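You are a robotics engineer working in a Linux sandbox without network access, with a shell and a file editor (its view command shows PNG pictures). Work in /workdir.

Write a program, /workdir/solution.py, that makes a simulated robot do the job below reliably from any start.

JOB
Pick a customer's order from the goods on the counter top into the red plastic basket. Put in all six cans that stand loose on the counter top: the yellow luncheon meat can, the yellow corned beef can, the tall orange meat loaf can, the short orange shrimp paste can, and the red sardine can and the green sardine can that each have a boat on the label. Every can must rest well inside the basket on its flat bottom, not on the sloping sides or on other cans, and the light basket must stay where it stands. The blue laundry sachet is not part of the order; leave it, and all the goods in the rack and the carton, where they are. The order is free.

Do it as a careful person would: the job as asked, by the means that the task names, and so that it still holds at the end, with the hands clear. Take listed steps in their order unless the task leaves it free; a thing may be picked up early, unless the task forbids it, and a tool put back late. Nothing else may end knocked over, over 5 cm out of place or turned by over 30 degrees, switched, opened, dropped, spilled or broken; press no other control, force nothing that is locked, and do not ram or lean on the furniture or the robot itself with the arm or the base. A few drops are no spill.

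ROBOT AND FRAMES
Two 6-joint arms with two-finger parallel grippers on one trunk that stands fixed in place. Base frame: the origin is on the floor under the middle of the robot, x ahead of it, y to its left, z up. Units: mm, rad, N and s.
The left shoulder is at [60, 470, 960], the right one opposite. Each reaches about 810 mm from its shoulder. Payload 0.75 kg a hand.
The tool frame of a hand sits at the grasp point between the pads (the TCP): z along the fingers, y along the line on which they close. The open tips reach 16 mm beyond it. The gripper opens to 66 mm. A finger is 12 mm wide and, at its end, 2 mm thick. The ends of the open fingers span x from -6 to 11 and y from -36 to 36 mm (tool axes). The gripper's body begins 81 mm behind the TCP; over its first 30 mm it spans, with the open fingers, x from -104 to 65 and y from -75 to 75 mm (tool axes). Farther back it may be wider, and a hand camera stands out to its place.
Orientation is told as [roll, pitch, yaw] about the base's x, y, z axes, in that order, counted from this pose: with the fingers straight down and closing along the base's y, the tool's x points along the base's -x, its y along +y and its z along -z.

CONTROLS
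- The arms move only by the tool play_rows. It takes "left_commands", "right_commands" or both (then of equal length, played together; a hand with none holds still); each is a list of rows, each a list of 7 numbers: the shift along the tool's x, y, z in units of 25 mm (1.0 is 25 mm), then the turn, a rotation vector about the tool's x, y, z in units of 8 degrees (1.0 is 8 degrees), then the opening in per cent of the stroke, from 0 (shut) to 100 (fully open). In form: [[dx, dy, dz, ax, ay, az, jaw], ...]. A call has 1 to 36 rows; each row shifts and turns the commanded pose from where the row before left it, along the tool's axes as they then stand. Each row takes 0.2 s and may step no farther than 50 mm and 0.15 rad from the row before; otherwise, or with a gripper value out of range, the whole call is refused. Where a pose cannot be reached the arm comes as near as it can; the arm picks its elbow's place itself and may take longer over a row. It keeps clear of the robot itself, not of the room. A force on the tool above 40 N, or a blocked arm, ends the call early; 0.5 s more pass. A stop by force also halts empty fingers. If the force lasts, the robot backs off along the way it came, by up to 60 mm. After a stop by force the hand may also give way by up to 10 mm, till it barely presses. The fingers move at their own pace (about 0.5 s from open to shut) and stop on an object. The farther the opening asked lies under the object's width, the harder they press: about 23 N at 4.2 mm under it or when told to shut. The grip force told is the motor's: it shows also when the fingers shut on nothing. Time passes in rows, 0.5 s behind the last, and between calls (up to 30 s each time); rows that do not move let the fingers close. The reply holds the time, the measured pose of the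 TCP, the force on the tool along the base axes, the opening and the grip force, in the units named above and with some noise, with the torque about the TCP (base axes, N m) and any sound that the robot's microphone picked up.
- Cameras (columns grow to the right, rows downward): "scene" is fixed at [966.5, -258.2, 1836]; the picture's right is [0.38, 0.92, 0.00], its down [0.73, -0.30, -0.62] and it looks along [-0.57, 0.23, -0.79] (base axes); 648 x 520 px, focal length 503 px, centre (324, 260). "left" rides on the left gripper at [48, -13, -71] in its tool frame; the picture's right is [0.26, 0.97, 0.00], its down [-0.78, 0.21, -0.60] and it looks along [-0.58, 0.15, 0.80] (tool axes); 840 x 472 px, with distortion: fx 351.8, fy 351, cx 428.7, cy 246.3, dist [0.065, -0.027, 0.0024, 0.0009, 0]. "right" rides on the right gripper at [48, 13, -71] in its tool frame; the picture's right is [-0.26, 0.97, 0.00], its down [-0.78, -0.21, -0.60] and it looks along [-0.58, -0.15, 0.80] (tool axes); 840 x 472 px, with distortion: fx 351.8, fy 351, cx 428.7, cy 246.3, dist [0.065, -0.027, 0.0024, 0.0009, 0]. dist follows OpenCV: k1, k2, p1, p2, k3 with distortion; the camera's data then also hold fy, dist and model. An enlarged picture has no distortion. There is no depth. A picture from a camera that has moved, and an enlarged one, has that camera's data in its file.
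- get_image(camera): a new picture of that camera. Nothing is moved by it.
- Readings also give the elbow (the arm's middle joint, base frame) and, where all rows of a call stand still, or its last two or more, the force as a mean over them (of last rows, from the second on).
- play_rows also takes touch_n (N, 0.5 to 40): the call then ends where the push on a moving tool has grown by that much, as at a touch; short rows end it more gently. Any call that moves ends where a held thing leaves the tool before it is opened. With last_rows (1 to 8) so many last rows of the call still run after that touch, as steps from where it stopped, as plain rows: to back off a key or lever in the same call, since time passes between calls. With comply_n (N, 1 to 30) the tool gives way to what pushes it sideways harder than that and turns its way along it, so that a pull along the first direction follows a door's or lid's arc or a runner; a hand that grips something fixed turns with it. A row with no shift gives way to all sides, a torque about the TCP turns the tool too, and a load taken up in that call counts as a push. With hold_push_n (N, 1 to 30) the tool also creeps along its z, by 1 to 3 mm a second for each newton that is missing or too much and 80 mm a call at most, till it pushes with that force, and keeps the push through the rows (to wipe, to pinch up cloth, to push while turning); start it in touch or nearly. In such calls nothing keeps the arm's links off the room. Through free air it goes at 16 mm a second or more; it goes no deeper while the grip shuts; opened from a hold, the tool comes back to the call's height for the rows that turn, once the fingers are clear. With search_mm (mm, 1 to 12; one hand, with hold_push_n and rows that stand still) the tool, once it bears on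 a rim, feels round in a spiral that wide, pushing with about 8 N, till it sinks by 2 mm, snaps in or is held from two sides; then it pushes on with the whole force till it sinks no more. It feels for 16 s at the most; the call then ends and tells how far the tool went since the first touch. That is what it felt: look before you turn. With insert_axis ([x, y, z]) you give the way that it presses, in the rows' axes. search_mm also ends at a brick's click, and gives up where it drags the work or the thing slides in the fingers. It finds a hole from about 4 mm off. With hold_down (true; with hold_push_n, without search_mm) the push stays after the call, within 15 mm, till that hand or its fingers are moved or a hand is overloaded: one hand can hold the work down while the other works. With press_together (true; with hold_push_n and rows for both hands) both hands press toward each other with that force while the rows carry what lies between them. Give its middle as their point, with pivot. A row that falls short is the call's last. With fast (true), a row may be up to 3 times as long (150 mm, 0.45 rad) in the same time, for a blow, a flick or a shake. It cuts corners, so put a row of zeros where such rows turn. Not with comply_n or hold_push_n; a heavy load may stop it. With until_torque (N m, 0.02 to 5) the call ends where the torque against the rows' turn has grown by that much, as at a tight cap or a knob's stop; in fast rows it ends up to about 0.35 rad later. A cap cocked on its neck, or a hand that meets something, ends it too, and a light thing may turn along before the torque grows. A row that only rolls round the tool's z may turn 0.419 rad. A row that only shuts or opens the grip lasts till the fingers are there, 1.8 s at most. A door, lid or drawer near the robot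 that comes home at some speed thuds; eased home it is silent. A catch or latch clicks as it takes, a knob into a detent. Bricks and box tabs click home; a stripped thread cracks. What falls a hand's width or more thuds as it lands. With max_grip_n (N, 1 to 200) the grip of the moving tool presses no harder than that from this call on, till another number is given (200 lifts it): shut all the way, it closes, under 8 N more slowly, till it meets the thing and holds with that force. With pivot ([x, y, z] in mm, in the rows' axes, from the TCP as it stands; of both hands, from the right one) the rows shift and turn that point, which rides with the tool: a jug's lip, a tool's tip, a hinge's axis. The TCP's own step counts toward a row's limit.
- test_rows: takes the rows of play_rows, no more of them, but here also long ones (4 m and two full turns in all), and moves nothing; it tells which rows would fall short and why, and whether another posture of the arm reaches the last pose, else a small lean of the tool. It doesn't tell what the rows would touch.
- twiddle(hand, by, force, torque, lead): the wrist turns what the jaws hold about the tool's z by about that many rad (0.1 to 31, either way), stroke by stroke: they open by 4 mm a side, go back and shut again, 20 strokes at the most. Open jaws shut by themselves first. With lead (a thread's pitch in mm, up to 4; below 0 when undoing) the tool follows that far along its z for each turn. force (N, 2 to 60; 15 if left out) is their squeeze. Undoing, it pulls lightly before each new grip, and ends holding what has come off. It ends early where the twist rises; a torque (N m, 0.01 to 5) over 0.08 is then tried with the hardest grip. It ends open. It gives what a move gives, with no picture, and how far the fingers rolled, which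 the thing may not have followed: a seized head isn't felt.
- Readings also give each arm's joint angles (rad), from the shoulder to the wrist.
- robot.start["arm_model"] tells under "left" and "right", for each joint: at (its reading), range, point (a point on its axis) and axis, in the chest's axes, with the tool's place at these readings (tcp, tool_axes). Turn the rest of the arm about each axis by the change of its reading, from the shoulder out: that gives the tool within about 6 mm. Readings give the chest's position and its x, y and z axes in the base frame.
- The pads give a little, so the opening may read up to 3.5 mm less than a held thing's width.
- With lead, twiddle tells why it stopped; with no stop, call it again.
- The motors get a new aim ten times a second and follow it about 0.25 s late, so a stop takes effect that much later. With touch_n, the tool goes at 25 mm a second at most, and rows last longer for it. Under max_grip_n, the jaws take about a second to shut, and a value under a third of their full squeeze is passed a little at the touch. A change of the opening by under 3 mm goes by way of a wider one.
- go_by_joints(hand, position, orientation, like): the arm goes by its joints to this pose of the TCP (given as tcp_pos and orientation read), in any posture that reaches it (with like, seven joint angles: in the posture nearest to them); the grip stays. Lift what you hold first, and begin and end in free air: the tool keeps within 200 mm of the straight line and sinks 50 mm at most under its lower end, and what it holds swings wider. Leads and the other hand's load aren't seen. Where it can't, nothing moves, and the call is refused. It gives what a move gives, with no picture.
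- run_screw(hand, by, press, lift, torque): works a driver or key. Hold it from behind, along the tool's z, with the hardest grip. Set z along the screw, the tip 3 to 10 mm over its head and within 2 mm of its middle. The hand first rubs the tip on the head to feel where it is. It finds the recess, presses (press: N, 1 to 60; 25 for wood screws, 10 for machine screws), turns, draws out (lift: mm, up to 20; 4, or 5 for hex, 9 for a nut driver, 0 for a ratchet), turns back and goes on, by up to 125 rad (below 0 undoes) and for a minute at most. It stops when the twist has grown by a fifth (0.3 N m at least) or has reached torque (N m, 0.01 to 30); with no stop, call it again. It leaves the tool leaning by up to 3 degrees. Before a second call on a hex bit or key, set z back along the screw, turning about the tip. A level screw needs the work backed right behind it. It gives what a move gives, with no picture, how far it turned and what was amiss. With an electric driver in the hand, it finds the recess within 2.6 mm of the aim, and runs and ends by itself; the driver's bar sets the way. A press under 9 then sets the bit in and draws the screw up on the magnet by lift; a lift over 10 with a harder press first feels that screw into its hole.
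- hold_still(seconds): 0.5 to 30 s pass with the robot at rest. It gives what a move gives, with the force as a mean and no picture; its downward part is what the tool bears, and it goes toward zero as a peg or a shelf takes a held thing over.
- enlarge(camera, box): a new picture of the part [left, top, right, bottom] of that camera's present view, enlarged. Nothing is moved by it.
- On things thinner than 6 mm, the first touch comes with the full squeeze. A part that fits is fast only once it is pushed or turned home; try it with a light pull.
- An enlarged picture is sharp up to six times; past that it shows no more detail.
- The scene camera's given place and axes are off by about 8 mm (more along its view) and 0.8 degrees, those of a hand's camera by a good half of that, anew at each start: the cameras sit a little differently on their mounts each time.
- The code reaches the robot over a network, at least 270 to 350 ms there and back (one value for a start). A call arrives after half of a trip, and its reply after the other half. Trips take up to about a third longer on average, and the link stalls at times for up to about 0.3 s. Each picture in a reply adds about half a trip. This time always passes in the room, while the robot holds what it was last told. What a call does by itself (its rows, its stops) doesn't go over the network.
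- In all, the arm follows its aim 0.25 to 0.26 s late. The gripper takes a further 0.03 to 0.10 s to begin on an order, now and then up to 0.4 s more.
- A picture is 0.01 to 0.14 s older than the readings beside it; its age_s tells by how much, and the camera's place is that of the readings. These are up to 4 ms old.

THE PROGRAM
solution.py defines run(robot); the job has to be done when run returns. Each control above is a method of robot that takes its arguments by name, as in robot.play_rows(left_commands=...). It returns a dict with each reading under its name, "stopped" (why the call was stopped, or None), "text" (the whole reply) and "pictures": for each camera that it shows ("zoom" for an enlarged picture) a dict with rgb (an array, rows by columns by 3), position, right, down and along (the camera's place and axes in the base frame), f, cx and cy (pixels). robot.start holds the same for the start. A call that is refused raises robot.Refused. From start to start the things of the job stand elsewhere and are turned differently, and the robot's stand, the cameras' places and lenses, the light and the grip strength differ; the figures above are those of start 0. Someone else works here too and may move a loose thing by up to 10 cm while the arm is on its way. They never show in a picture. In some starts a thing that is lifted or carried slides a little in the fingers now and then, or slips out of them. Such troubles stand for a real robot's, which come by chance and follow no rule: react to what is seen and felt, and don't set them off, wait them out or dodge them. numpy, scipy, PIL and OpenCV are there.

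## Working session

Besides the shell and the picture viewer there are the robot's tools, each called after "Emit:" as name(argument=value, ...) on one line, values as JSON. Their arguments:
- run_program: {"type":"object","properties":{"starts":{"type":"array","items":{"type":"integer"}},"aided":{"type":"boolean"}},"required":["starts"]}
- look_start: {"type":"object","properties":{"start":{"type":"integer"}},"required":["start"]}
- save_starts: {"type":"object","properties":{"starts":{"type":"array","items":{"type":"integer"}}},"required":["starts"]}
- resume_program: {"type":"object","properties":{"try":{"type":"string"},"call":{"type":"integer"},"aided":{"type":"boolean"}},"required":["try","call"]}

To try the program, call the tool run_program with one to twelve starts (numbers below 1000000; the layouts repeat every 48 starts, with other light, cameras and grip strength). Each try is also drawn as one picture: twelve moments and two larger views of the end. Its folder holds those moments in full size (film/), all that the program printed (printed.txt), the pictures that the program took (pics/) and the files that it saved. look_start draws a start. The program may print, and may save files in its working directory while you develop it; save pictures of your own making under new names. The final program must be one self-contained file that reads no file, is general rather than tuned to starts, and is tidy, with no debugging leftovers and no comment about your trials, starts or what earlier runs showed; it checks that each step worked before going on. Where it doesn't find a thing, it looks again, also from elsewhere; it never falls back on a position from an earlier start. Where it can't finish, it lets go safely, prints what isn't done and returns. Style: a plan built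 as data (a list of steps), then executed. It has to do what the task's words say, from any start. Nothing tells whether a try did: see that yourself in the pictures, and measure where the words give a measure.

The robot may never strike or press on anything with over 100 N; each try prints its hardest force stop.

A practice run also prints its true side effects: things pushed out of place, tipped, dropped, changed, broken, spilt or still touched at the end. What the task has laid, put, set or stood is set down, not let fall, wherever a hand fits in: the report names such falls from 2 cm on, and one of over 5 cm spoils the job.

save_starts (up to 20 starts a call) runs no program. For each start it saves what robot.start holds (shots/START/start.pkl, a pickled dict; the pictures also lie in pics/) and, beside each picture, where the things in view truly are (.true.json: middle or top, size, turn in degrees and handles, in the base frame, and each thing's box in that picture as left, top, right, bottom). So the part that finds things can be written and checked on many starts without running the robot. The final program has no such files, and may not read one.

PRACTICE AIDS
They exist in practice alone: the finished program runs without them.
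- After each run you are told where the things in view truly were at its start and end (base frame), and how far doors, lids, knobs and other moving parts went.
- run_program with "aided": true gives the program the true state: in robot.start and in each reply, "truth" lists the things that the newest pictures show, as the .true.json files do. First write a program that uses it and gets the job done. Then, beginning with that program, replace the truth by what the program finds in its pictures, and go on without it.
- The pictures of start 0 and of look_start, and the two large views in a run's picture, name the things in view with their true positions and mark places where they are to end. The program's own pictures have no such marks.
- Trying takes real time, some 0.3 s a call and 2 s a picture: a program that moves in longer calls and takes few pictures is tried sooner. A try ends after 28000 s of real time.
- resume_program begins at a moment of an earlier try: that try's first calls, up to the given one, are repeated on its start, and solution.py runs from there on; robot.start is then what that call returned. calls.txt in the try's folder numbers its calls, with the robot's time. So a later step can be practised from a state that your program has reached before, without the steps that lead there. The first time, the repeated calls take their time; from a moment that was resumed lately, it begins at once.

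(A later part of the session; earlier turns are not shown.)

```bash
cd /workdir && cat src/p2a_plan.py src/p2b_awkward.py
```

```text
# ---------------------------------------------------------------- planning

TILTS = np.radians([10, 20, 28, 35, 41, 47, 53])
YAWS = np.radians(np.arange(-120, 121, 10))
RELEASE = 60.0              # opening for letting go in the basket
HOVER_Z = CARTON_Z + 14     # of a carried can's foot
SLOT_CELL = 3.0
RELAY_COST = 0.25
OVERLAP = 3.2               # the most that the model of a hand may cut into the model of a thing
TOO_RISKY = 1.5
HOPELESS = 100.0


def risk(gap):
    return np.exp(np.minimum(-gap / 4.0, 8)).astype(np.float32)


def snag_cost(scene, hand, xy, axes):
    """A cost on poses like those in which a move has gone wrong."""
    return sum(0.4 * np.exp(-(length(xy - place) / 35) ** 2 - (3 - (axes * bad).sum((-2, -1))) / 0.16)
               for which, place, bad in scene.snags if which == hand)


def reach_cost(scene, hand, xy, z, height):
    """Cost (..., tilt, yaw) of gripping at z and of holding the can high over that place."""
    xy, tilt, yaw = xy[..., None, None, :], TILTS[:, None], YAWS[None, :]
    low = stretch(hand, at_height(xy, z), tool_axes(yaw, tilt))
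    arm, lean = height - GRIP_DEPTH, np.radians(10)
    high = stretch(hand, at_height(xy - heading(yaw) * arm * np.sin(lean), HOVER_Z + arm), tool_axes(yaw, tilt + lean))
    askew = abs(wrap(yaw - bearing(hand, xy)))
    return np.float32(0.3 * risk((REACH - low) * 0.5) + 0.15 * risk((REACH - high) * 0.5) + 0.01 * askew ** 2
                      + (askew > 1.7) + 0.05 * (tilt - 0.5) ** 2 + snag_cost(scene, hand, xy, tool_axes(yaw, tilt)))


def gap_cost(xy, z, opening, posts, radius, top):
    """Cost (..., tilt, yaw) of a hand's nearness to posts."""
    gaps = [[hand_gap(xy, z, yaw, tilt, opening, posts, radius, top) for yaw in YAWS] for tilt in TILTS]
    return 0.5 * risk(np.moveaxis(np.array(gaps), (0, 1), (-2, -1)))


def counter_cost(scene, xy, height):
    """Cost (..., hand, tilt, yaw) of an open hand at a can on the counter, other cans apart."""
    z = COUNTER_Z + height - GRIP_DEPTH
    cost = gap_cost(xy, z, STROKE, oval(scene.basket, RIM_AXES, 72), RIM_R, HANDLE_Z)
    if scene.carton is not None:
        cost = cost + gap_cost(xy, z, STROKE, carton_posts(scene.carton), 2.0, CARTON_Z)
    return np.stack([cost + reach_cost(scene, hand, xy, z, height) for hand in HANDS], -3)


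def neighbour_cost(xy, height, other):
    z = COUNTER_Z + height - GRIP_DEPTH
    return gap_cost(xy, z, STROKE, np.array([other.lid, other.foot])[:, :2], CAN_R, other.top)[..., None, :, :]


@lru_cache(None)
def packing_cost(height, other_height):
    """Cost (dx, dy, tilt, yaw) of standing a can beside another one in the basket."""
    offset = grid(np.arange(-50, 51), np.arange(-50, 51)).reshape(101, 101, 2) * SLOT_CELL
    cost = gap_cost(offset, height - GRIP_DEPTH, RELEASE, np.zeros((1, 2)), CAN_R, other_height)
    return cost + risk(length(offset) - 2 * CAN_R)[..., None, None]


def basket_cost(scene):
    """The grid of places in the basket, and the cost (place, hand, tilt, yaw) for either height."""
    basket, cells = scene.basket, grid(np.arange(-32, 33), np.arange(-32, 33)).astype(int)
    wall = depth_inside(basket, FLOOR_AXES, basket[:2] + cells * SLOT_CELL) - CAN_R
    inside = wall > 5
    index = np.where(inside, np.cumsum(inside) - 1, -1).reshape(65, 65)
    xy, costs = basket[:2] + cells[inside] * SLOT_CELL, {}
    for height in (TALL, SHORT):
        z = FLOOR_Z + height - GRIP_DEPTH
        cost = gap_cost(xy, z, RELEASE, oval(basket, RIM_AXES, 72), RIM_R, HANDLE_Z - 3)
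        cost += 1.5 * risk(wall[inside])[:, None, None]
        costs[height] = np.stack([cost + reach_cost(scene, hand, xy, z, height) for hand in HANDS], 1)
    return cells[inside], index, costs


class Planner:
    """Finds the order, hands, grips and places that keep the widest gaps all round.

    Cans on the counter that are not ready to be taken come last, and only have a place kept for them.
    """

    def __init__(self, scene, ready, rng):
        self.scene, self.ready, self.rng = scene, ready, rng
        self.cans = ready + [can for can in scene.cans if can not in ready and not can.in_basket]
        self.cells, self.index, costs = basket_cost(scene)
        self.short = np.array([can.height == SHORT for can in self.cans], int)
        self.pair = np.array([[packing_cost(a, b) for b in (TALL, SHORT)] for a in (TALL, SHORT)])
        self.slot = np.array([costs[TALL], costs[SHORT]])
        for can in (can for can in scene.cans if can.in_basket):
            for end in (can.lid, can.foot)[:2 - can.upright]:
                cell = np.rint((end[:2] - scene.basket[:2]) / SLOT_CELL).astype(int)
                dx, dy = np.clip(self.cells - cell + 50, 0, 100).T
                self.slot += self.pair[:, int(can.top < RIM_Z), dx, dy][:, :, None]
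        # pick[can, cans still there as bits] is the cost (hand, tilt, yaw) of taking that can.
        there = np.arange(2 ** len(self.cans))
        self.pick = np.zeros((len(self.cans), len(there), 2, len(TILTS), len(YAWS)), np.float32)
        self.pick[len(ready):, there % 2 ** len(ready) > 0] = HOPELESS
        for i, can in enumerate(ready):
            self.pick[i] = counter_cost(scene, can.xy, can.height)
            for j, other in enumerate(self.cans):
                if j != i:
                    self.pick[i, there >> j & 1 == 1] += neighbour_cost(can.xy, can.height, other)
        self.direct = self.pick.min(-1)
        self.fetch = np.minimum(self.direct, RELAY_COST + self.direct.min((-2, -1), keepdims=True))

    def steps(self, order, slots):
        """For a batch of plans, yields each step's can, the cans left and the placing cost."""
        left = np.full(len(order), 2 ** len(self.cans) - 1)
        for k in range(len(self.cans)):
            can, beside = order[:, k], 0
            for j in range(k):
                dx, dy = np.clip(self.cells[slots[:, k]] - self.cells[slots[:, j]] + 50, 0, 100).T
                beside = beside + self.pair[self.short[can], self.short[order[:, j]], dx, dy][:, None]
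            yield can, left, self.slot[self.short[can], slots[:, k]] + beside
            left = left - 2 ** can

    def cost(self, order, slots):
        return sum((self.fetch[can, left] + place.min(-1)).min((1, 2))
                   for can, left, place in self.steps(order, slots))

    def vary(self, order, slots, spread):
        rng, rows, count = self.rng, np.arange(len(order)), len(self.cans)
        order, slots = order.copy(), slots.copy()
        a, b = rng.integers(count, size=(2, len(order)))
        for genes in (order, slots):
            swap = rows[rng.random(len(rows)) < 0.2]
            genes[swap, a[swap]], genes[swap, b[swap]] = genes[swap, b[swap]], genes[swap, a[swap]]
        jump = rng.normal(size=(*slots.shape, 2)) * (rng.random((*slots.shape, 1)) < 0.4)
        cell = np.rint(self.cells[slots] + jump * spread * rng.random((len(rows), 1, 1))).astype(int)
        moved = self.index[tuple(np.moveaxis(np.clip(cell + 32, 0, 64), -1, 0))]
        return order, np.where(moved < 0, slots, moved)

    def search(self, tribes=300):
        """Anneals many plans side by side; the worse half gives way to the better now and then."""
        rng, count = self.rng, len(self.cans)
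        order = np.argsort(rng.random((tribes, count)), 1)
        slots = rng.integers(len(self.cells), size=(tribes, count))
        cost, rounds = self.cost(order, slots), 120 * count
        for turn in range(rounds):
            heat = 1 - turn / rounds
            new_order, new_slots = self.vary(order, slots, 1.5 + 14 * heat ** 2)
            new_cost = self.cost(new_order, new_slots)
            take = new_cost < cost * np.exp(0.1 * heat * rng.exponential(size=tribes))
            order[take], slots[take], cost[take] = new_order[take], new_slots[take], new_cost[take]
            if turn % (rounds // 8) == rounds // 8 - 1:
                best = np.argsort(cost)[np.arange(tribes) % (tribes // 2)]
                order, slots, cost = order[best], slots[best], cost[best]
        best = cost.argmin()
        return order[best:best + 1], slots[best:best + 1]

    def relay(self, can, pick, place, scene):
        """A move onto a free spot of the counter, and the cost of taking the can from there."""
        spots, spot_cost = free_spots(scene)
        cost = counter_cost(scene, spots, can.height)
        for other in scene.cans:
            cost = cost + neighbour_cost(spots, can.height, other)
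        first, second = ((cost.min(-1) + end.min(-1)).reshape(len(spots), -1) for end in (pick, place))
        spot = (first.min(1) + second.min(1) + spot_cost).argmin()
        return best_move(can, pick, replace(can, xy=spots[spot]), cost[spot])[0], cost[spot]

    def plan(self):
        order, slots = self.search()
        moves, scene = [], self.scene
        for slot, (i, left, place) in zip(slots[0], self.steps(order, slots)):
            can, pick, place = self.cans[i[0]], self.pick[i[0], left[0]], place[0]
            if can not in self.ready:
                break
            goal = Can(can.kind, scene.basket[:2] + self.cells[slot] * SLOT_CELL, in_basket=True, packed=True)
            move, cost = best_move(can, pick, goal, place)
            steps, scene = [move], scene.swapping(can)
            if (self.fetch[i[0], left[0]] + place.min(-1)).min() < cost and len(free_spots(scene)[0]):
                first, pick = self.relay(can, pick, place, scene)
                second, relayed_cost = best_move(first.goal, pick, goal, place)
                if relayed_cost + RELAY_COST / 2 < cost:
                    steps = [first, second]
            moves, scene = moves + steps, replace(scene, cans=scene.cans + [goal])
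        return moves


def best_move(can, pick, goal, place):
    """The move that costs least, given the costs (hand, tilt, yaw) at both of its ends, and that cost."""
    total = pick.min(-1) + place.min(-1)
    hand, tilt = divmod(total.argmin(), len(TILTS))
    first, last = (np.array([YAWS[end[hand, tilt].argmin()], TILTS[tilt], 0]) for end in (pick, place))
    return Move(HANDS[hand], can, first, goal, last), total.min()


def free_spots(scene):
    """Bare places on the counter, and a cost that is least far from other things and from its bounds."""
    spots = grid(np.arange(200, 760, 12), np.arange(-560, 700, 12))
    inside = np.array([cv2.pointPolygonTest(scene.bounds, tuple(spot), True) for spot in spots]) - CAN_R
    gap = np.minimum(clearance(scene, at_height(spots, RIM_Z)), clearance(scene, at_height(spots, COUNTER_Z + CAN_R)))
    if scene.sachet is not None:
        gap = np.minimum(gap, length(spots - scene.sachet) - 50)
    free = (inside > 0) & (gap > CAN_R + 20) & (depth_inside(scene.basket, RIM_AXES, spots) < 0)
    return spots[free], 0.05 * (np.exp(-inside / 30) + np.exp((CAN_R - gap) / 40))[free]


def slanting_cost(scene, tcp, axes, ground):
    """Cost (pose, hand) of an open hand that comes along its fingers to each of some poses."""
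    tcp, fingers = np.broadcast_arrays(tcp, axes[..., 2])
    yaw, _, roll = tool_angles(axes).T
    costs = []
    for hand in HANDS:
        span = np.max([stretch(hand, tcp + way, axes) for way in (0, -90 * fingers, 50 * UP - 90 * fingers)], 0)
        askew = abs(wrap(yaw - bearing(hand, tcp)))
        costs.append(risk((REACH - span) * 0.5) + 0.01 * askew ** 2 + HOPELESS * (askew > 2.4) + 0.2 * roll ** 2
                     + snag_cost(scene, hand, tcp[:, :2], axes))
    costs = np.stack(costs, -1)
    points = hand_points(STROKE, 9.0)
    doubt = 0.04 * np.maximum(length(points) - 40, 0)
    for i in np.flatnonzero(costs.min(-1) < TOO_RISKY):
        skin = tcp[i] + points @ axes[i].T
        gap = (skin[:, 2] - ground - doubt).min()
        if gap > -OVERLAP:
            way = skin - np.array([0, 25, 55, 90])[:, None, None] * fingers[i]
            near = way[..., 2] < CARTON_Z + 30
            gap = (clearance(scene, way[near]) - np.broadcast_to(doubt, near.shape)[near]).min(initial=gap + 2)
        costs[i] += 0.5 * risk(gap) + HOPELESS * (gap <= -OVERLAP)
    return costs


def grips(scene, can, tilts, depths, shies=(0,)):
    """Ways to grip a can across, best first: (cost, hand, tilt to its axis, depth, shy, tool angles)."""
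    options = grid(np.radians(np.arange(-180, 180, 5 if can.upright else 10)), tilts, depths, shies)
    axes = turning(UP, can.axis) @ tool_axes(options[:, 0], options[:, 1])
    usable = (axes[:, 2, 2] < -0.25) & (abs(axes[:, 2, 1]) < 0.55)
    options, axes = options[usable], axes[usable]
    depth, shy = options[:, 2:3], options[:, 3:]
    costs = slanting_cost(scene, can.lid - depth * can.axis - shy * axes[..., 2], axes, can.ground) + 0.02 * shy
    order = np.unravel_index(np.argsort(costs, None)[:(costs < TOO_RISKY).sum()], costs.shape)
    return [(costs[i, hand], HANDS[hand], *options[i, 1:], tool_angles(axes[i])) for i, hand in zip(*order)]


def open_spots(scene, count):
    """A few of the freest spots, spread over the counter."""
    spots, cost = free_spots(scene)
    for _ in range(count):
        if len(spots):
            best = spots[cost.argmin()]
            yield best
            apart = length(spots - best) > 60
            spots, cost = spots[apart], cost[apart]


def stand_up(scene, can):
    """A move that stands a stray can on a free spot, or else lays it where that can be done next."""
    scene = scene.swapping(can)
    spots, yaws = np.array(list(open_spots(scene, 14))).reshape(-1, 2), np.radians(np.arange(-150, 151, 20))
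    depths = (18, 30, 44) if can.height == TALL else (20, 27)

    @lru_cache(None)
    def placing(tilt, depth, upright):
        """For either hand, the least cost of setting the can down, with its goal and tool angles."""
        spot, yaw = grid(np.arange(len(spots)), yaws).T
        xy = spots[spot.astype(int)]
        goal = Can(can.kind, xy, lying=None if upright else yaw + np.pi * (tilt < 0), ends_known=can.ends_known)
        axes = tool_axes(yaw, tilt if upright else tilt - np.sign(tilt) * np.pi / 2)
        costs = slanting_cost(scene, goal.lid - depth * goal.axis, axes, COUNTER_Z) + 0.003 * spot[:, None]
        if not upright:
            costs += np.stack([risk(450 - length(xy - SHOULDER[hand][:2])) for hand in HANDS], -1)
        return {hand: (cost.min(), replace(goal, xy=xy[i], lying=None if upright else goal.lying[i]),
                       tool_angles(axes[i])) for hand, cost, i in zip(HANDS, costs.T, costs.argmin(0))}

    ways = [(True, np.arange(17, 81, 9), TOO_RISKY / 2), (False, np.arange(45, 136, 15), TOO_RISKY)]
    for upright, tilts, best in ways[:2 - can.upright] if len(spots) else ():
        move = None
        for cost, hand, tilt, depth, _, pick in grips(scene, can, np.radians(np.r_[tilts, -tilts]), depths):
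            if cost < best:
                more, goal, place = placing(tilt, depth, upright)[hand]
                if cost + more < best:
                    best, move = cost + more, Move(hand, can, pick, goal, place, depth, slanting=True)
        if move:
            return move
    return None


def under_flap(scene, can, margin):
    ends = at_height(np.array([can.lid, can.foot])[:, :2], CARTON_Z)
    return scene.carton is not None and carton_gap(scene.carton, ends).min() < CAN_R + margin


def draw_out(scene, can):
    """A move that grips a can low down and draws it out from under the carton's flap."""
    scene = scene.swapping(can)
    tilts = np.arange(45, 82, 6) if can.upright else np.arange(-120, 121, 15)
    for _, hand, _, depth, shy, pick in grips(scene, can, np.radians(tilts), np.arange(24, 55, 6), (0, 10, 18)):
        axes, gaps = tool_axes(*pick), []
        for far in range(0, 161, 8):
            goal = replace(can, xy=can.xy - far * unit(axes[:2, 2]))
            gaps.append(clearance(scene, line(goal.foot, goal.lid, 5)[1:4]).min() - CAN_R)
            if not under_flap(scene, goal, 22):
                tcp = goal.lid - depth * goal.axis - shy * axes[:, 2]
                cost = slanting_cost(scene, tcp, axes[None], COUNTER_Z)[0, HANDS.index(hand)]
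                if cost < TOO_RISKY and min(gaps) > min(gaps[0], 5) - 1:
                    return Move(hand, can, pick, goal, pick, depth, shy, slanting=True, drawn=True)
                break
    return None


def make_plan(scene, rng):
    """The list of moves that packs the order, as far as it can be foreseen."""
    ready = []
    for can in (can for can in scene.cans if not can.packed):
        if under_flap(scene, can, 4):
            move = draw_out(scene, can)
        elif can.in_basket or not can.upright:
            move = stand_up(scene, can)
        else:
            move = ready.append(can)
        if move:
            return [move] + (make_plan(scene.swapping(can, move.goal), rng) if move.goal.upright else [])
    return Planner(scene, ready, rng).plan() if ready else []
```

```bash
cd /workdir && cat src/p4_arm.py src/p5_job.py
```

```text
# ---------------------------------------------------------------- moving

def read_pose(reading, hand):
    turn = Rotation.from_euler("xyz", reading[f"{hand}_orientation"]).as_matrix()
    return np.array(reading[f"{hand}_tcp_pos"], float), turn @ tool_axes(0, 0)


class Arm:
    """Steers a point that rides with the tool: the TCP, or the foot of a held can.

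    `pose` is the TCP and the tool angles last aimed at; `wish` holds those angles as they were
    asked for, before any leaning out for reach.
    """

    def __init__(self, robot, hand):
        self.robot, self.hand, self.reading = robot, hand, robot.start
        self.twist = np.eye(3)          # from the tool's axes as read to the true ones
        self.point, self.load_axis = np.zeros(3), np.zeros(3)
        self.opening = STROKE
        self.start_afresh()

    def read(self, name):
        return np.array(self.reading[f"{self.hand}_{name}"], float)

    @property
    def tcp(self):
        return self.read("tcp_pos")

    @property
    def axes(self):
        return read_pose(self.reading, self.hand)[1] @ self.twist

    @property
    def place(self):
        """Where the steered point is, by the readings."""
        return self.tcp + self.axes @ self.point

    @property
    def aim(self):
        """Where the steered point is meant to be."""
        return self.pose[0] + tool_axes(*self.pose[1]) @ self.point

    @property
    def span(self):
        return length(posture(self.hand, *read_pose(self.reading, self.hand))[1])

    def holds(self):
        return self.opening == 0 and 2 * CAN_R - 8 < self.read("grip_width") < 2 * CAN_R + 4

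    def bear(self, foot, axis):
        """From now on steers the foot of a can, which the fingers keep midway between them."""
        self.point, self.load_axis = (foot - self.tcp) @ self.axes * (1, 0, 1), unit(axis @ self.axes * (1, 0, 1))

    def clear_z(self, angles):
        """The height of the steered point at which the hand and its load pass over everything."""
        axes = tool_axes(*angles)
        lowest = ((hand_points(STROKE, 9.0) - self.point) @ axes[2]).min() - 10
        return HOVER_Z + max(-lowest, CAN_R * length((axes @ self.load_axis)[:2]))

    def unwound(self, angles, place):
        ahead = bearing(self.hand, place)
        return np.r_[ahead + wrap(angles[0] - ahead), angles[1:]]

    def start_afresh(self):
        """Sets the command to the pose that is read, so that later rows start from a known one."""
        self.command, self.wish = read_pose(self.reading, self.hand), self.unwound(tool_angles(self.axes), self.tcp)
        self.pose, self.bends, self.lag = (self.tcp, self.wish), self.hinges(*self.command)[0], np.zeros(2)
        with suppress(self.robot.Refused):
            self.reading = self.robot.go_by_joints(
                hand=self.hand, position=self.tcp.tolist(), orientation=self.read("orientation").tolist(),
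                like=self.read("joint angles").tolist())

    def hinges(self, tcp, axes):
        """The angles of shoulder and elbow in a pose, the elbow's place and the axis of both."""
        elbow, wrist, side = posture(self.hand, tcp, axes)
        upper, fore = (np.arctan2(dot(np.cross(UP, link), side), link[2]) for link in (elbow, wrist - elbow))
        return np.array([upper, (fore - upper) % (2 * np.pi)]), SHOULDER[self.hand] + elbow, side

    def leaning_out(self, place, angles):
        """The pose that has the point at a place, leaning out no more than the reach needs."""
        yaw, tilt, roll = angles
        tilts = tilt + np.radians(np.arange(0, 25, 0.25)) * np.sign(np.cos(yaw - bearing(self.hand, place)) + tilt)
        axes = tool_axes(yaw, tilts, roll)
        tcps = place - axes @ self.point
        wrists = posture(self.hand, tcps, axes @ self.twist.T)[1]
        best = np.maximum(length(wrists), REACH).argmin()
        excess = max(length(wrists[best]) - REACH - 4, 0)
        return tcps[best] - excess * unit(wrists[best]), np.array([yaw, tilts[best], roll])

    def path(self, place, angles, speed):
        """Poses on the way to a place, one for each row. A long way is an arc round the shoulder."""
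        shoulder, start = SHOULDER[self.hand][:2], self.aim
        polar = [(length(end[:2] - shoulder), bearing(self.hand, end), end[2]) for end in (start, place)]
        far = length(np.subtract(*polar) * (1, max(polar)[0], 1))
        share = np.linspace(0, 1, int(max(far / (0.2 * speed), length(angles - self.wish) / 0.09)) + 2)[1:, None]
        share -= 0.5 * np.sin(2 * np.pi * share) / (2 * np.pi)
        out, way, z = (polar[0] + share * np.subtract(polar[1], polar[0])).T
        places = at_height(shoulder + out[:, None] * heading(way), z) if far > 130 else start + share * (place - start)
        return [self.leaning_out(*pose) for pose in zip(places, self.wish + share * (angles - self.wish))]

    def leading(self, tcp, angles):
        """The command for a pose. Shoulder and elbow trail theirs, by more when they lift."""
        axes = tool_axes(*angles) @ self.twist.T
        bends, elbow, side = self.hinges(tcp, axes)
        reach = length(tcp[:2] - SHOULDER[self.hand][:2]) / 1000
        least = np.array([0.003, 0.0]) + self.holds() * reach * np.array([0.012, 0.006])
        most = least + (0.007 + 0.06 * reach, 0.014)
        self.bends, self.lag = bends, np.clip(self.lag - 10 * (bends - self.bends), least, most)
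        for centre, lag in ((elbow, self.lag[1]), (SHOULDER[self.hand], self.lag[0])):
            lift = rotation(-lag * side)
            tcp, axes = centre + lift @ (tcp - centre), lift @ axes
        return tcp, axes

    def rows_to(self, pose):
        (tcp, axes), self.command, self.pose = self.command, self.leading(*pose), pose
        shift, turn = self.command[0] - tcp, Rotation.from_matrix(axes.T @ self.command[1]).as_rotvec()
        parts = int(max(length(shift) / 48, length(turn) / 0.145)) + 1
        return [np.r_[(axes @ rotation(turn * k / parts)).T @ shift / parts / 25, turn / parts / np.radians(8),
                      100 * self.opening / STROKE].tolist() for k in range(parts)]

    def play(self, poses):
        """Plays the poses as rows; returns why the arm stopped early, or None."""
        rows = [row for pose in poses for row in self.rows_to(pose)]
        for first in range(0, len(rows), 36):
            try:
                self.reading = self.robot.play_rows(**{f"{self.hand}_commands": rows[first:first + 36]})
                stopped = self.reading["stopped"] or next((key for key in self.reading if "out of reach" in key), None)
            except self.robot.Refused as refusal:
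                stopped = str(refusal)
            if stopped:
                self.start_afresh()
                return stopped
        return None

    def grip(self, opening):
        self.opening, self.point, self.load_axis = opening, np.zeros(3), np.zeros(3)
        if self.play([self.pose] * 2):
            self.play([self.pose] * 2)

    def go(self, place, angles=None, speed=150):
        """Moves the steered point. At full stretch friction alone can stop the arm, so there it goes on."""
        angles = self.wish if angles is None else self.unwound(angles, place)
        holding, nearest, patience = self.holds(), np.inf, 3
        while patience:
            poses, self.wish = self.path(place, angles, speed), angles
            stopped = self.play(poses)
            if holding and not self.holds():
                raise Trouble("the can slipped out of the fingers")
            gap = length(place - self.place) + 100 * length(angles - self.wish)
            if not stopped or gap < 10:
                self.wish = angles
                return
            patience = patience - (gap > nearest - 8) if self.span > REACH - 25 else 0
            nearest, speed = min(nearest, gap), min(speed, 60)
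        raise Stopped(f"the {self.hand} arm was stopped: {stopped}")

    def creep(self, place, angles=None, speed=45):
        """A short move near things, aimed off by what the arm missed last time."""
        self.go(place + np.clip(self.aim - self.place, -5, 5), angles, speed)

    def rise(self, z):
        """Straight up, till the readings show that height."""
        for _ in range(3):
            if self.place[2] < z - 6:
                self.go(self.aim + UP * (z - self.place[2]), speed=90)

    def sink(self, place, speed=45):
        """Down to a place; tells whether it got there. Friction yields to a second push, a solid thing does not."""
        with suppress(Stopped):
            self.creep(place, speed=speed)
            for _ in range(3):
                height = self.place[2]
                if height > place[2] + 16:
                    self.go(self.aim - 12 * UP, speed=25)
                if self.place[2] > height - 4:
                    break
        return self.place[2] < place[2] + 18

    def overlook(self, point, z):
        """Holds the open hand at a height, with a point in the clear part of its camera's picture."""
        yaw, tilts = bearing(self.hand, point), np.arange(-0.3, 0.9, 0.02)
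        axes = tool_axes(yaw, tilts)
        camera = axes @ CAMERA
        back = (z + camera[:, 2] - point[2]) * np.tan(tilts + 0.42)
        tcps = at_height(point[:2] - back[:, None] * heading(yaw) - camera[:, :2], z)
        cramped = dot(tcps[:, :2] - SHOULDER[self.hand][:2], heading(yaw)) < 215
        best = (abs(tilts - 0.3) + np.maximum(stretch(self.hand, tcps, axes) - REACH + 25, 0) + 100 * cramped).argmin()
        self.go(tcps[best], np.array([yaw, tilts[best], 0]), speed=220)

    def park(self):
        """Up and aside, over the robot's own base and out of the scene camera's way."""
        yaw = -1.45 if self.hand == "left" else 1.45
        persist(self.rise, self.clear_z(self.wish) + 25)
        persist(self.go, np.r_[SHOULDER[self.hand][:2] + 215 * heading(yaw), PARK_Z], np.array([yaw, 0.1, 0]), 220)
        self.start_afresh()


# ---------------------------------------------------------------- the job

LOOKOUTS = grid((380, 600), (50, 300, -200, 550, -450))
MOST_MOVES = 24


class Picker:
    def __init__(self, robot):
        self.rng = np.random.default_rng(0)
        self.arms = {hand: Arm(robot, hand) for hand in HANDS}
        self.eyes = Eyes(robot, self.arms, self.rng)
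        self.scene = None
        self.phantoms = []          # cans that the scene camera seemed to show and a hand did not find
        self.lost = 0               # how many cans a whole look round did not find

    def look_at(self, xy, hand=None):
        """A hand's view of a place from high up; the hand is parked again."""
        arm = self.arms[hand or min(HANDS, key=lambda hand: length(xy - SHOULDER[hand][:2]))]
        try:
            arm.overlook(at_height(xy, RIM_Z), LOOK_Z)
            if self.scene and length(xy - self.scene.basket[:2]) < 1:
                return self.eyes.calibrate(arm, self.scene.basket)
            return self.eyes.level_view(arm)[0]
        finally:
            arm.park()

    def find_fixtures(self):
        """Finds the basket, the carton and the sachet, and matches both hands to the scene camera."""
        self.scene, view = None, self.eyes.scene_view()
        pose = find_basket(view, 12, self.rng)
        if pose is not None:
            self.eyes.shift[2] -= pose[3]
            view.position[2] -= pose[3]
        for xy in LOOKOUTS:
            if pose is None:
                pose = find_basket(self.look_at(xy), 5, self.rng)
        if pose is None:
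            raise Trouble("the basket was not found")
        self.scene = Scene(pose[:3], [])
        views = [view] + [self.look_at(pose[:2], hand) for hand in HANDS]
        if self.eyes.follow_basket(self.eyes.scene_view(sharp=False), self.scene) is not self.scene:
            raise Trouble("the basket has been moved")
        common = np.mean(list(self.eyes.drift.values()), 0)
        for place in (self.eyes.shift, *(view.position for view in views)):
            place += common
        self.eyes.drift = {hand: drift - common for hand, drift in self.eyes.drift.items()}
        self.scene = Scene(pose[:3] + common, [], find_carton(views, self.rng), find_sachet(view))

    def search(self, view, sightings, phantoms=()):
        """Adds what a view shows of the cans that have not been seen for sure."""
        for finder in (known_cans, standing_cans, lying_cans):
            sure = choose(sightings, SURE)
            kinds = set(lacking(old.can for old in sure))
            for new in finder(view, self.scene, kinds, self.rng) if kinds else ():
                if not any(new.clashes(old) for old in sure) and all(length(new.can.lid - can.lid) > 20 for can in phantoms):
                    sightings.append(new)

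    def leads(self, sightings):
        """Places worth a closer look, the likeliest first."""
        sure, seen = choose(sightings, SURE), choose(sightings, SEEN)
        kinds = lacking(old.can for old in sure)
        cans = [can for can in self.scene.cans + self.phantoms if can.kind in kinds
                and all(length(can.xy - old.can.xy) > CAN_R for old in sure)]
        cans += [new.can for new in choose(sightings, GLIMPSED)[len(sure):]]
        places = [self.scene.basket[:2] if can.in_basket else can.xy for can in cans]
        return places + [self.scene.basket[:2], *LOOKOUTS] * (len(seen) + self.lost < len(ORDER))

    def survey(self):
        """Brings the scene up to date. Where the scene camera leaves doubt, the hands look too."""
        view, sightings, visited = self.eyes.scene_view(), [], []
        self.scene = self.eyes.follow_basket(view, self.scene)
        self.search(view, sightings, self.phantoms)
        while len(visited) < 16:
            places = [xy for xy in self.leads(sightings) if all(length(xy - old) > 45 for old in visited)]
            if not places:
                break
            visited.append(places[0])
            with suppress(Trouble):
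                self.search(self.look_at(places[0]), sightings)
        cans = [new.can for new in choose(sightings, SEEN)]
        self.scene, self.lost = replace(self.scene, cans=cans), len(lacking(cans))
        if self.scene.bounds is None:
            spots = [can.xy for can in cans] + [xy for xy in [self.scene.sachet] if xy is not None]
            outline = np.vstack([oval(self.scene.basket, FLOOR_AXES, 24), *(oval(xy, CAN_R, 12) for xy in spots)])
            self.scene.bounds = cv2.convexHull(np.float32(outline))

    def approach(self, arm, move):
        """Sets the open fingers round a can, guided by the hand's camera.

        Returns the can's foot and axis, and how far it seemed to shift as the hand took up its pose.
        """
        can, drift = self.scene.nearest(move.can), self.eyes.drift[arm.hand]
        arm.overlook(can.middle + drift + UP * (can.top - can.middle[2]) / 2, PARK_Z - 15)
        first, axis = lid, axis = self.eyes.locate(arm, can, can.lid + drift, can.axis, 11)
        self.eyes.check_unmoved(self.scene.swapping(can))

        def pose(standoff):
            angles = move.pick + (0 if can.upright else wrap(np.arctan2(axis[1], axis[0]) - move.can.lying), 0, 0)
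            fingers = tool_axes(*angles)[:, 2]
            back = -fingers if move.slanting else unit(2 * UP - fingers)
            return lid - move.depth * axis + (move.shy + standoff) * back, angles

        entry, angles = pose(90 if move.slanting else 70)
        arm.go(at_height(entry[:2], max(entry[2], arm.clear_z(angles))), angles, speed=120)
        if entry[2] < arm.aim[2] - 3:
            arm.go(entry, speed=80)
        standoff = outside = 55 if move.slanting else 45
        for attempt in range(9):
            with suppress(Stopped):
                arm.creep(*pose(standoff))
            lid, axis = self.eyes.locate(arm, can, lid, axis, 4 if attempt else 7)
            miss = pose(standoff)[0] - arm.place
            aside, ease = abs(dot(miss, arm.axes[:, 1])), 0.25 * attempt
            if standoff and aside < 2.5 + ease and length(miss) < 9:
                standoff = 0
            elif not standoff and aside < 3.5 + ease / 2 and length(miss) < 5.5 + ease:
                return lid - can.height * axis, axis, (lid - first)[:2]
            elif aside > 5.5 or length(miss) > 15:
                standoff = outside
        raise Trouble(f"the fingers could not be set round the {can.kind} can")

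    def take(self, arm, move, foot, axis):
        arm.grip(0)
        if not arm.holds() or arm.read("grip_width") < 2 * CAN_R - 4:
            arm.grip(STROKE)
            raise Trouble(f"the fingers missed the {move.can.kind} can")
        arm.bear(foot, axis)
        if not move.drawn:
            arm.rise(arm.clear_z(arm.wish))
            self.eyes.follow_load(arm, move.can)

    def target(self, move, foot, shift):
        """The goal of a can's foot in the arm's readings. A hand that keeps its tilt keeps most of its error."""
        if move.drawn:
            return foot + move.goal.foot - move.can.foot
        swing = bearing(move.hand, move.goal.xy) - bearing(move.hand, move.can.xy)
        return move.goal.foot + self.eyes.drift[move.hand] + at_height(turned(shift, swing), 0) * 0.8 * (not move.slanting)

    def carry(self, arm, move, foot):
        """Takes the held can over the place for its foot, with its axis as it is to be there."""
        if move.drawn:
            arm.creep(at_height(foot[:2], arm.aim[2]), speed=30)
            return
        axes = tool_axes(*move.place)
        angles = tool_angles(turning(axes @ arm.load_axis, move.goal.axis) @ axes)
        z = max(arm.clear_z(arm.wish), arm.clear_z(angles))
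        arm.rise(z)
        arm.go(at_height(foot[:2], z), angles, speed=110)
        self.eyes.follow_load(arm, move.can)

    def lower(self, arm, move, foot):
        """Sets the held can down and opens; returns the can as it then stands."""
        goal = move.goal
        if not move.drawn:
            if not all(arm.sink(foot + height * UP) for height in ((96, 66, 16) if goal.in_basket else (16,))):
                raise Trouble(f"the {goal.kind} can landed on something")
            self.eyes.follow_load(arm, goal)
        if not arm.sink(foot - (2 if move.drawn else 6) * UP, speed=25):
            raise Trouble(f"the {goal.kind} can did not come down")
        standing = replace(goal, xy=goal.xy + (arm.place - foot)[:2])
        arm.grip(RELEASE if goal.in_basket else STROKE)
        return standing

    def withdraw(self, arm, move):
        """Takes the open hand back the way it came, and parks it."""
        if move.slanting and arm.tcp[2] < arm.clear_z(arm.wish) - 10:
            with suppress(Stopped):
                arm.go(arm.aim - 80 * arm.axes[:, 2], speed=60)
        persist(arm.rise, arm.clear_z(arm.wish) + 10)
        arm.opening = STROKE
        arm.park()

    def put_back(self, arm, move, foot):
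        """Sets down a can that cannot go to its goal: where it came from, on a free spot, or right below."""
        spots = sorted(open_spots(self.scene.swapping(move.can), 8), key=lambda xy: length(xy - move.can.xy))
        goals = [move.can] + [replace(move.can, xy=xy, in_basket=False) for xy in spots[:2]]
        for goal in (goal for goal in goals if arm.holds() and not move.drawn):
            back, place = replace(move, goal=goal, place=move.pick), foot + goal.foot - move.can.foot
            with suppress(Trouble):
                self.carry(arm, back, place)
                return self.lower(arm, back, place)
        with suppress(Trouble):
            if arm.holds():
                arm.sink(at_height(arm.aim[:2], foot[2]), speed=25)
        return None

    def carry_out(self, move):
        """Does one move of the plan and notes where its can then is; tells whether it went as planned."""
        arm, can, foot, done = self.arms[move.hand], self.scene.nearest(move.can), None, False
        try:
            foot, axis, shift = self.approach(arm, move)
            self.take(arm, move, foot, axis)
            target = self.target(move, foot, shift)
            self.carry(arm, move, target)
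            self.eyes.check_unmoved(self.scene.swapping(can))
            can, done = self.lower(arm, move, target), True
        except Trouble as trouble:
            print(f"Trouble: {trouble}.")
            if isinstance(trouble, NotThere):
                self.phantoms.append(can)
            if arm.opening or arm.holds():
                where, angles = (move.can, move.pick) if arm.opening else (move.goal, move.place)
                self.scene.snags += ((arm.hand, (where.lid - move.depth * where.axis)[:2], tool_axes(*angles)),)
            if arm.holds():
                can = self.put_back(arm, move, foot) or can
            if not arm.opening:
                can = replace(can, xy=arm.place[:2], in_basket=False)
                arm.grip(STROKE)
        self.scene = self.scene.swapping(move.can, can)
        self.withdraw(arm, move)
        return done

    def work(self):
        for arm in self.arms.values():
            arm.park()
        persist(self.find_fixtures)
        self.survey()
        plan, foreseen = [], None
        for _ in range(MOST_MOVES):
            if not plan or not self.scene.matches(foreseen):
                plan, foreseen = make_plan(self.scene, self.rng), self.scene
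            if not plan:
                break
            move = plan.pop(0)
            if self.carry_out(move):
                foreseen = foreseen.swapping(move.can, move.goal)
            else:
                plan = []
            self.survey()

    def report(self):
        cans = self.scene.cans if self.scene else []
        for kind in lacking(cans):
            print(f"Not done: the {kind} can was not found.")
        for can in (can for can in cans if not can.packed):
            print(f"Not done: the {can.kind} can could not be stood in the basket.")


def run(robot):
    picker = Picker(robot)
    try:
        picker.work()
    except Trouble as trouble:
        print(f"Given up: {trouble}.")
    picker.report()
```

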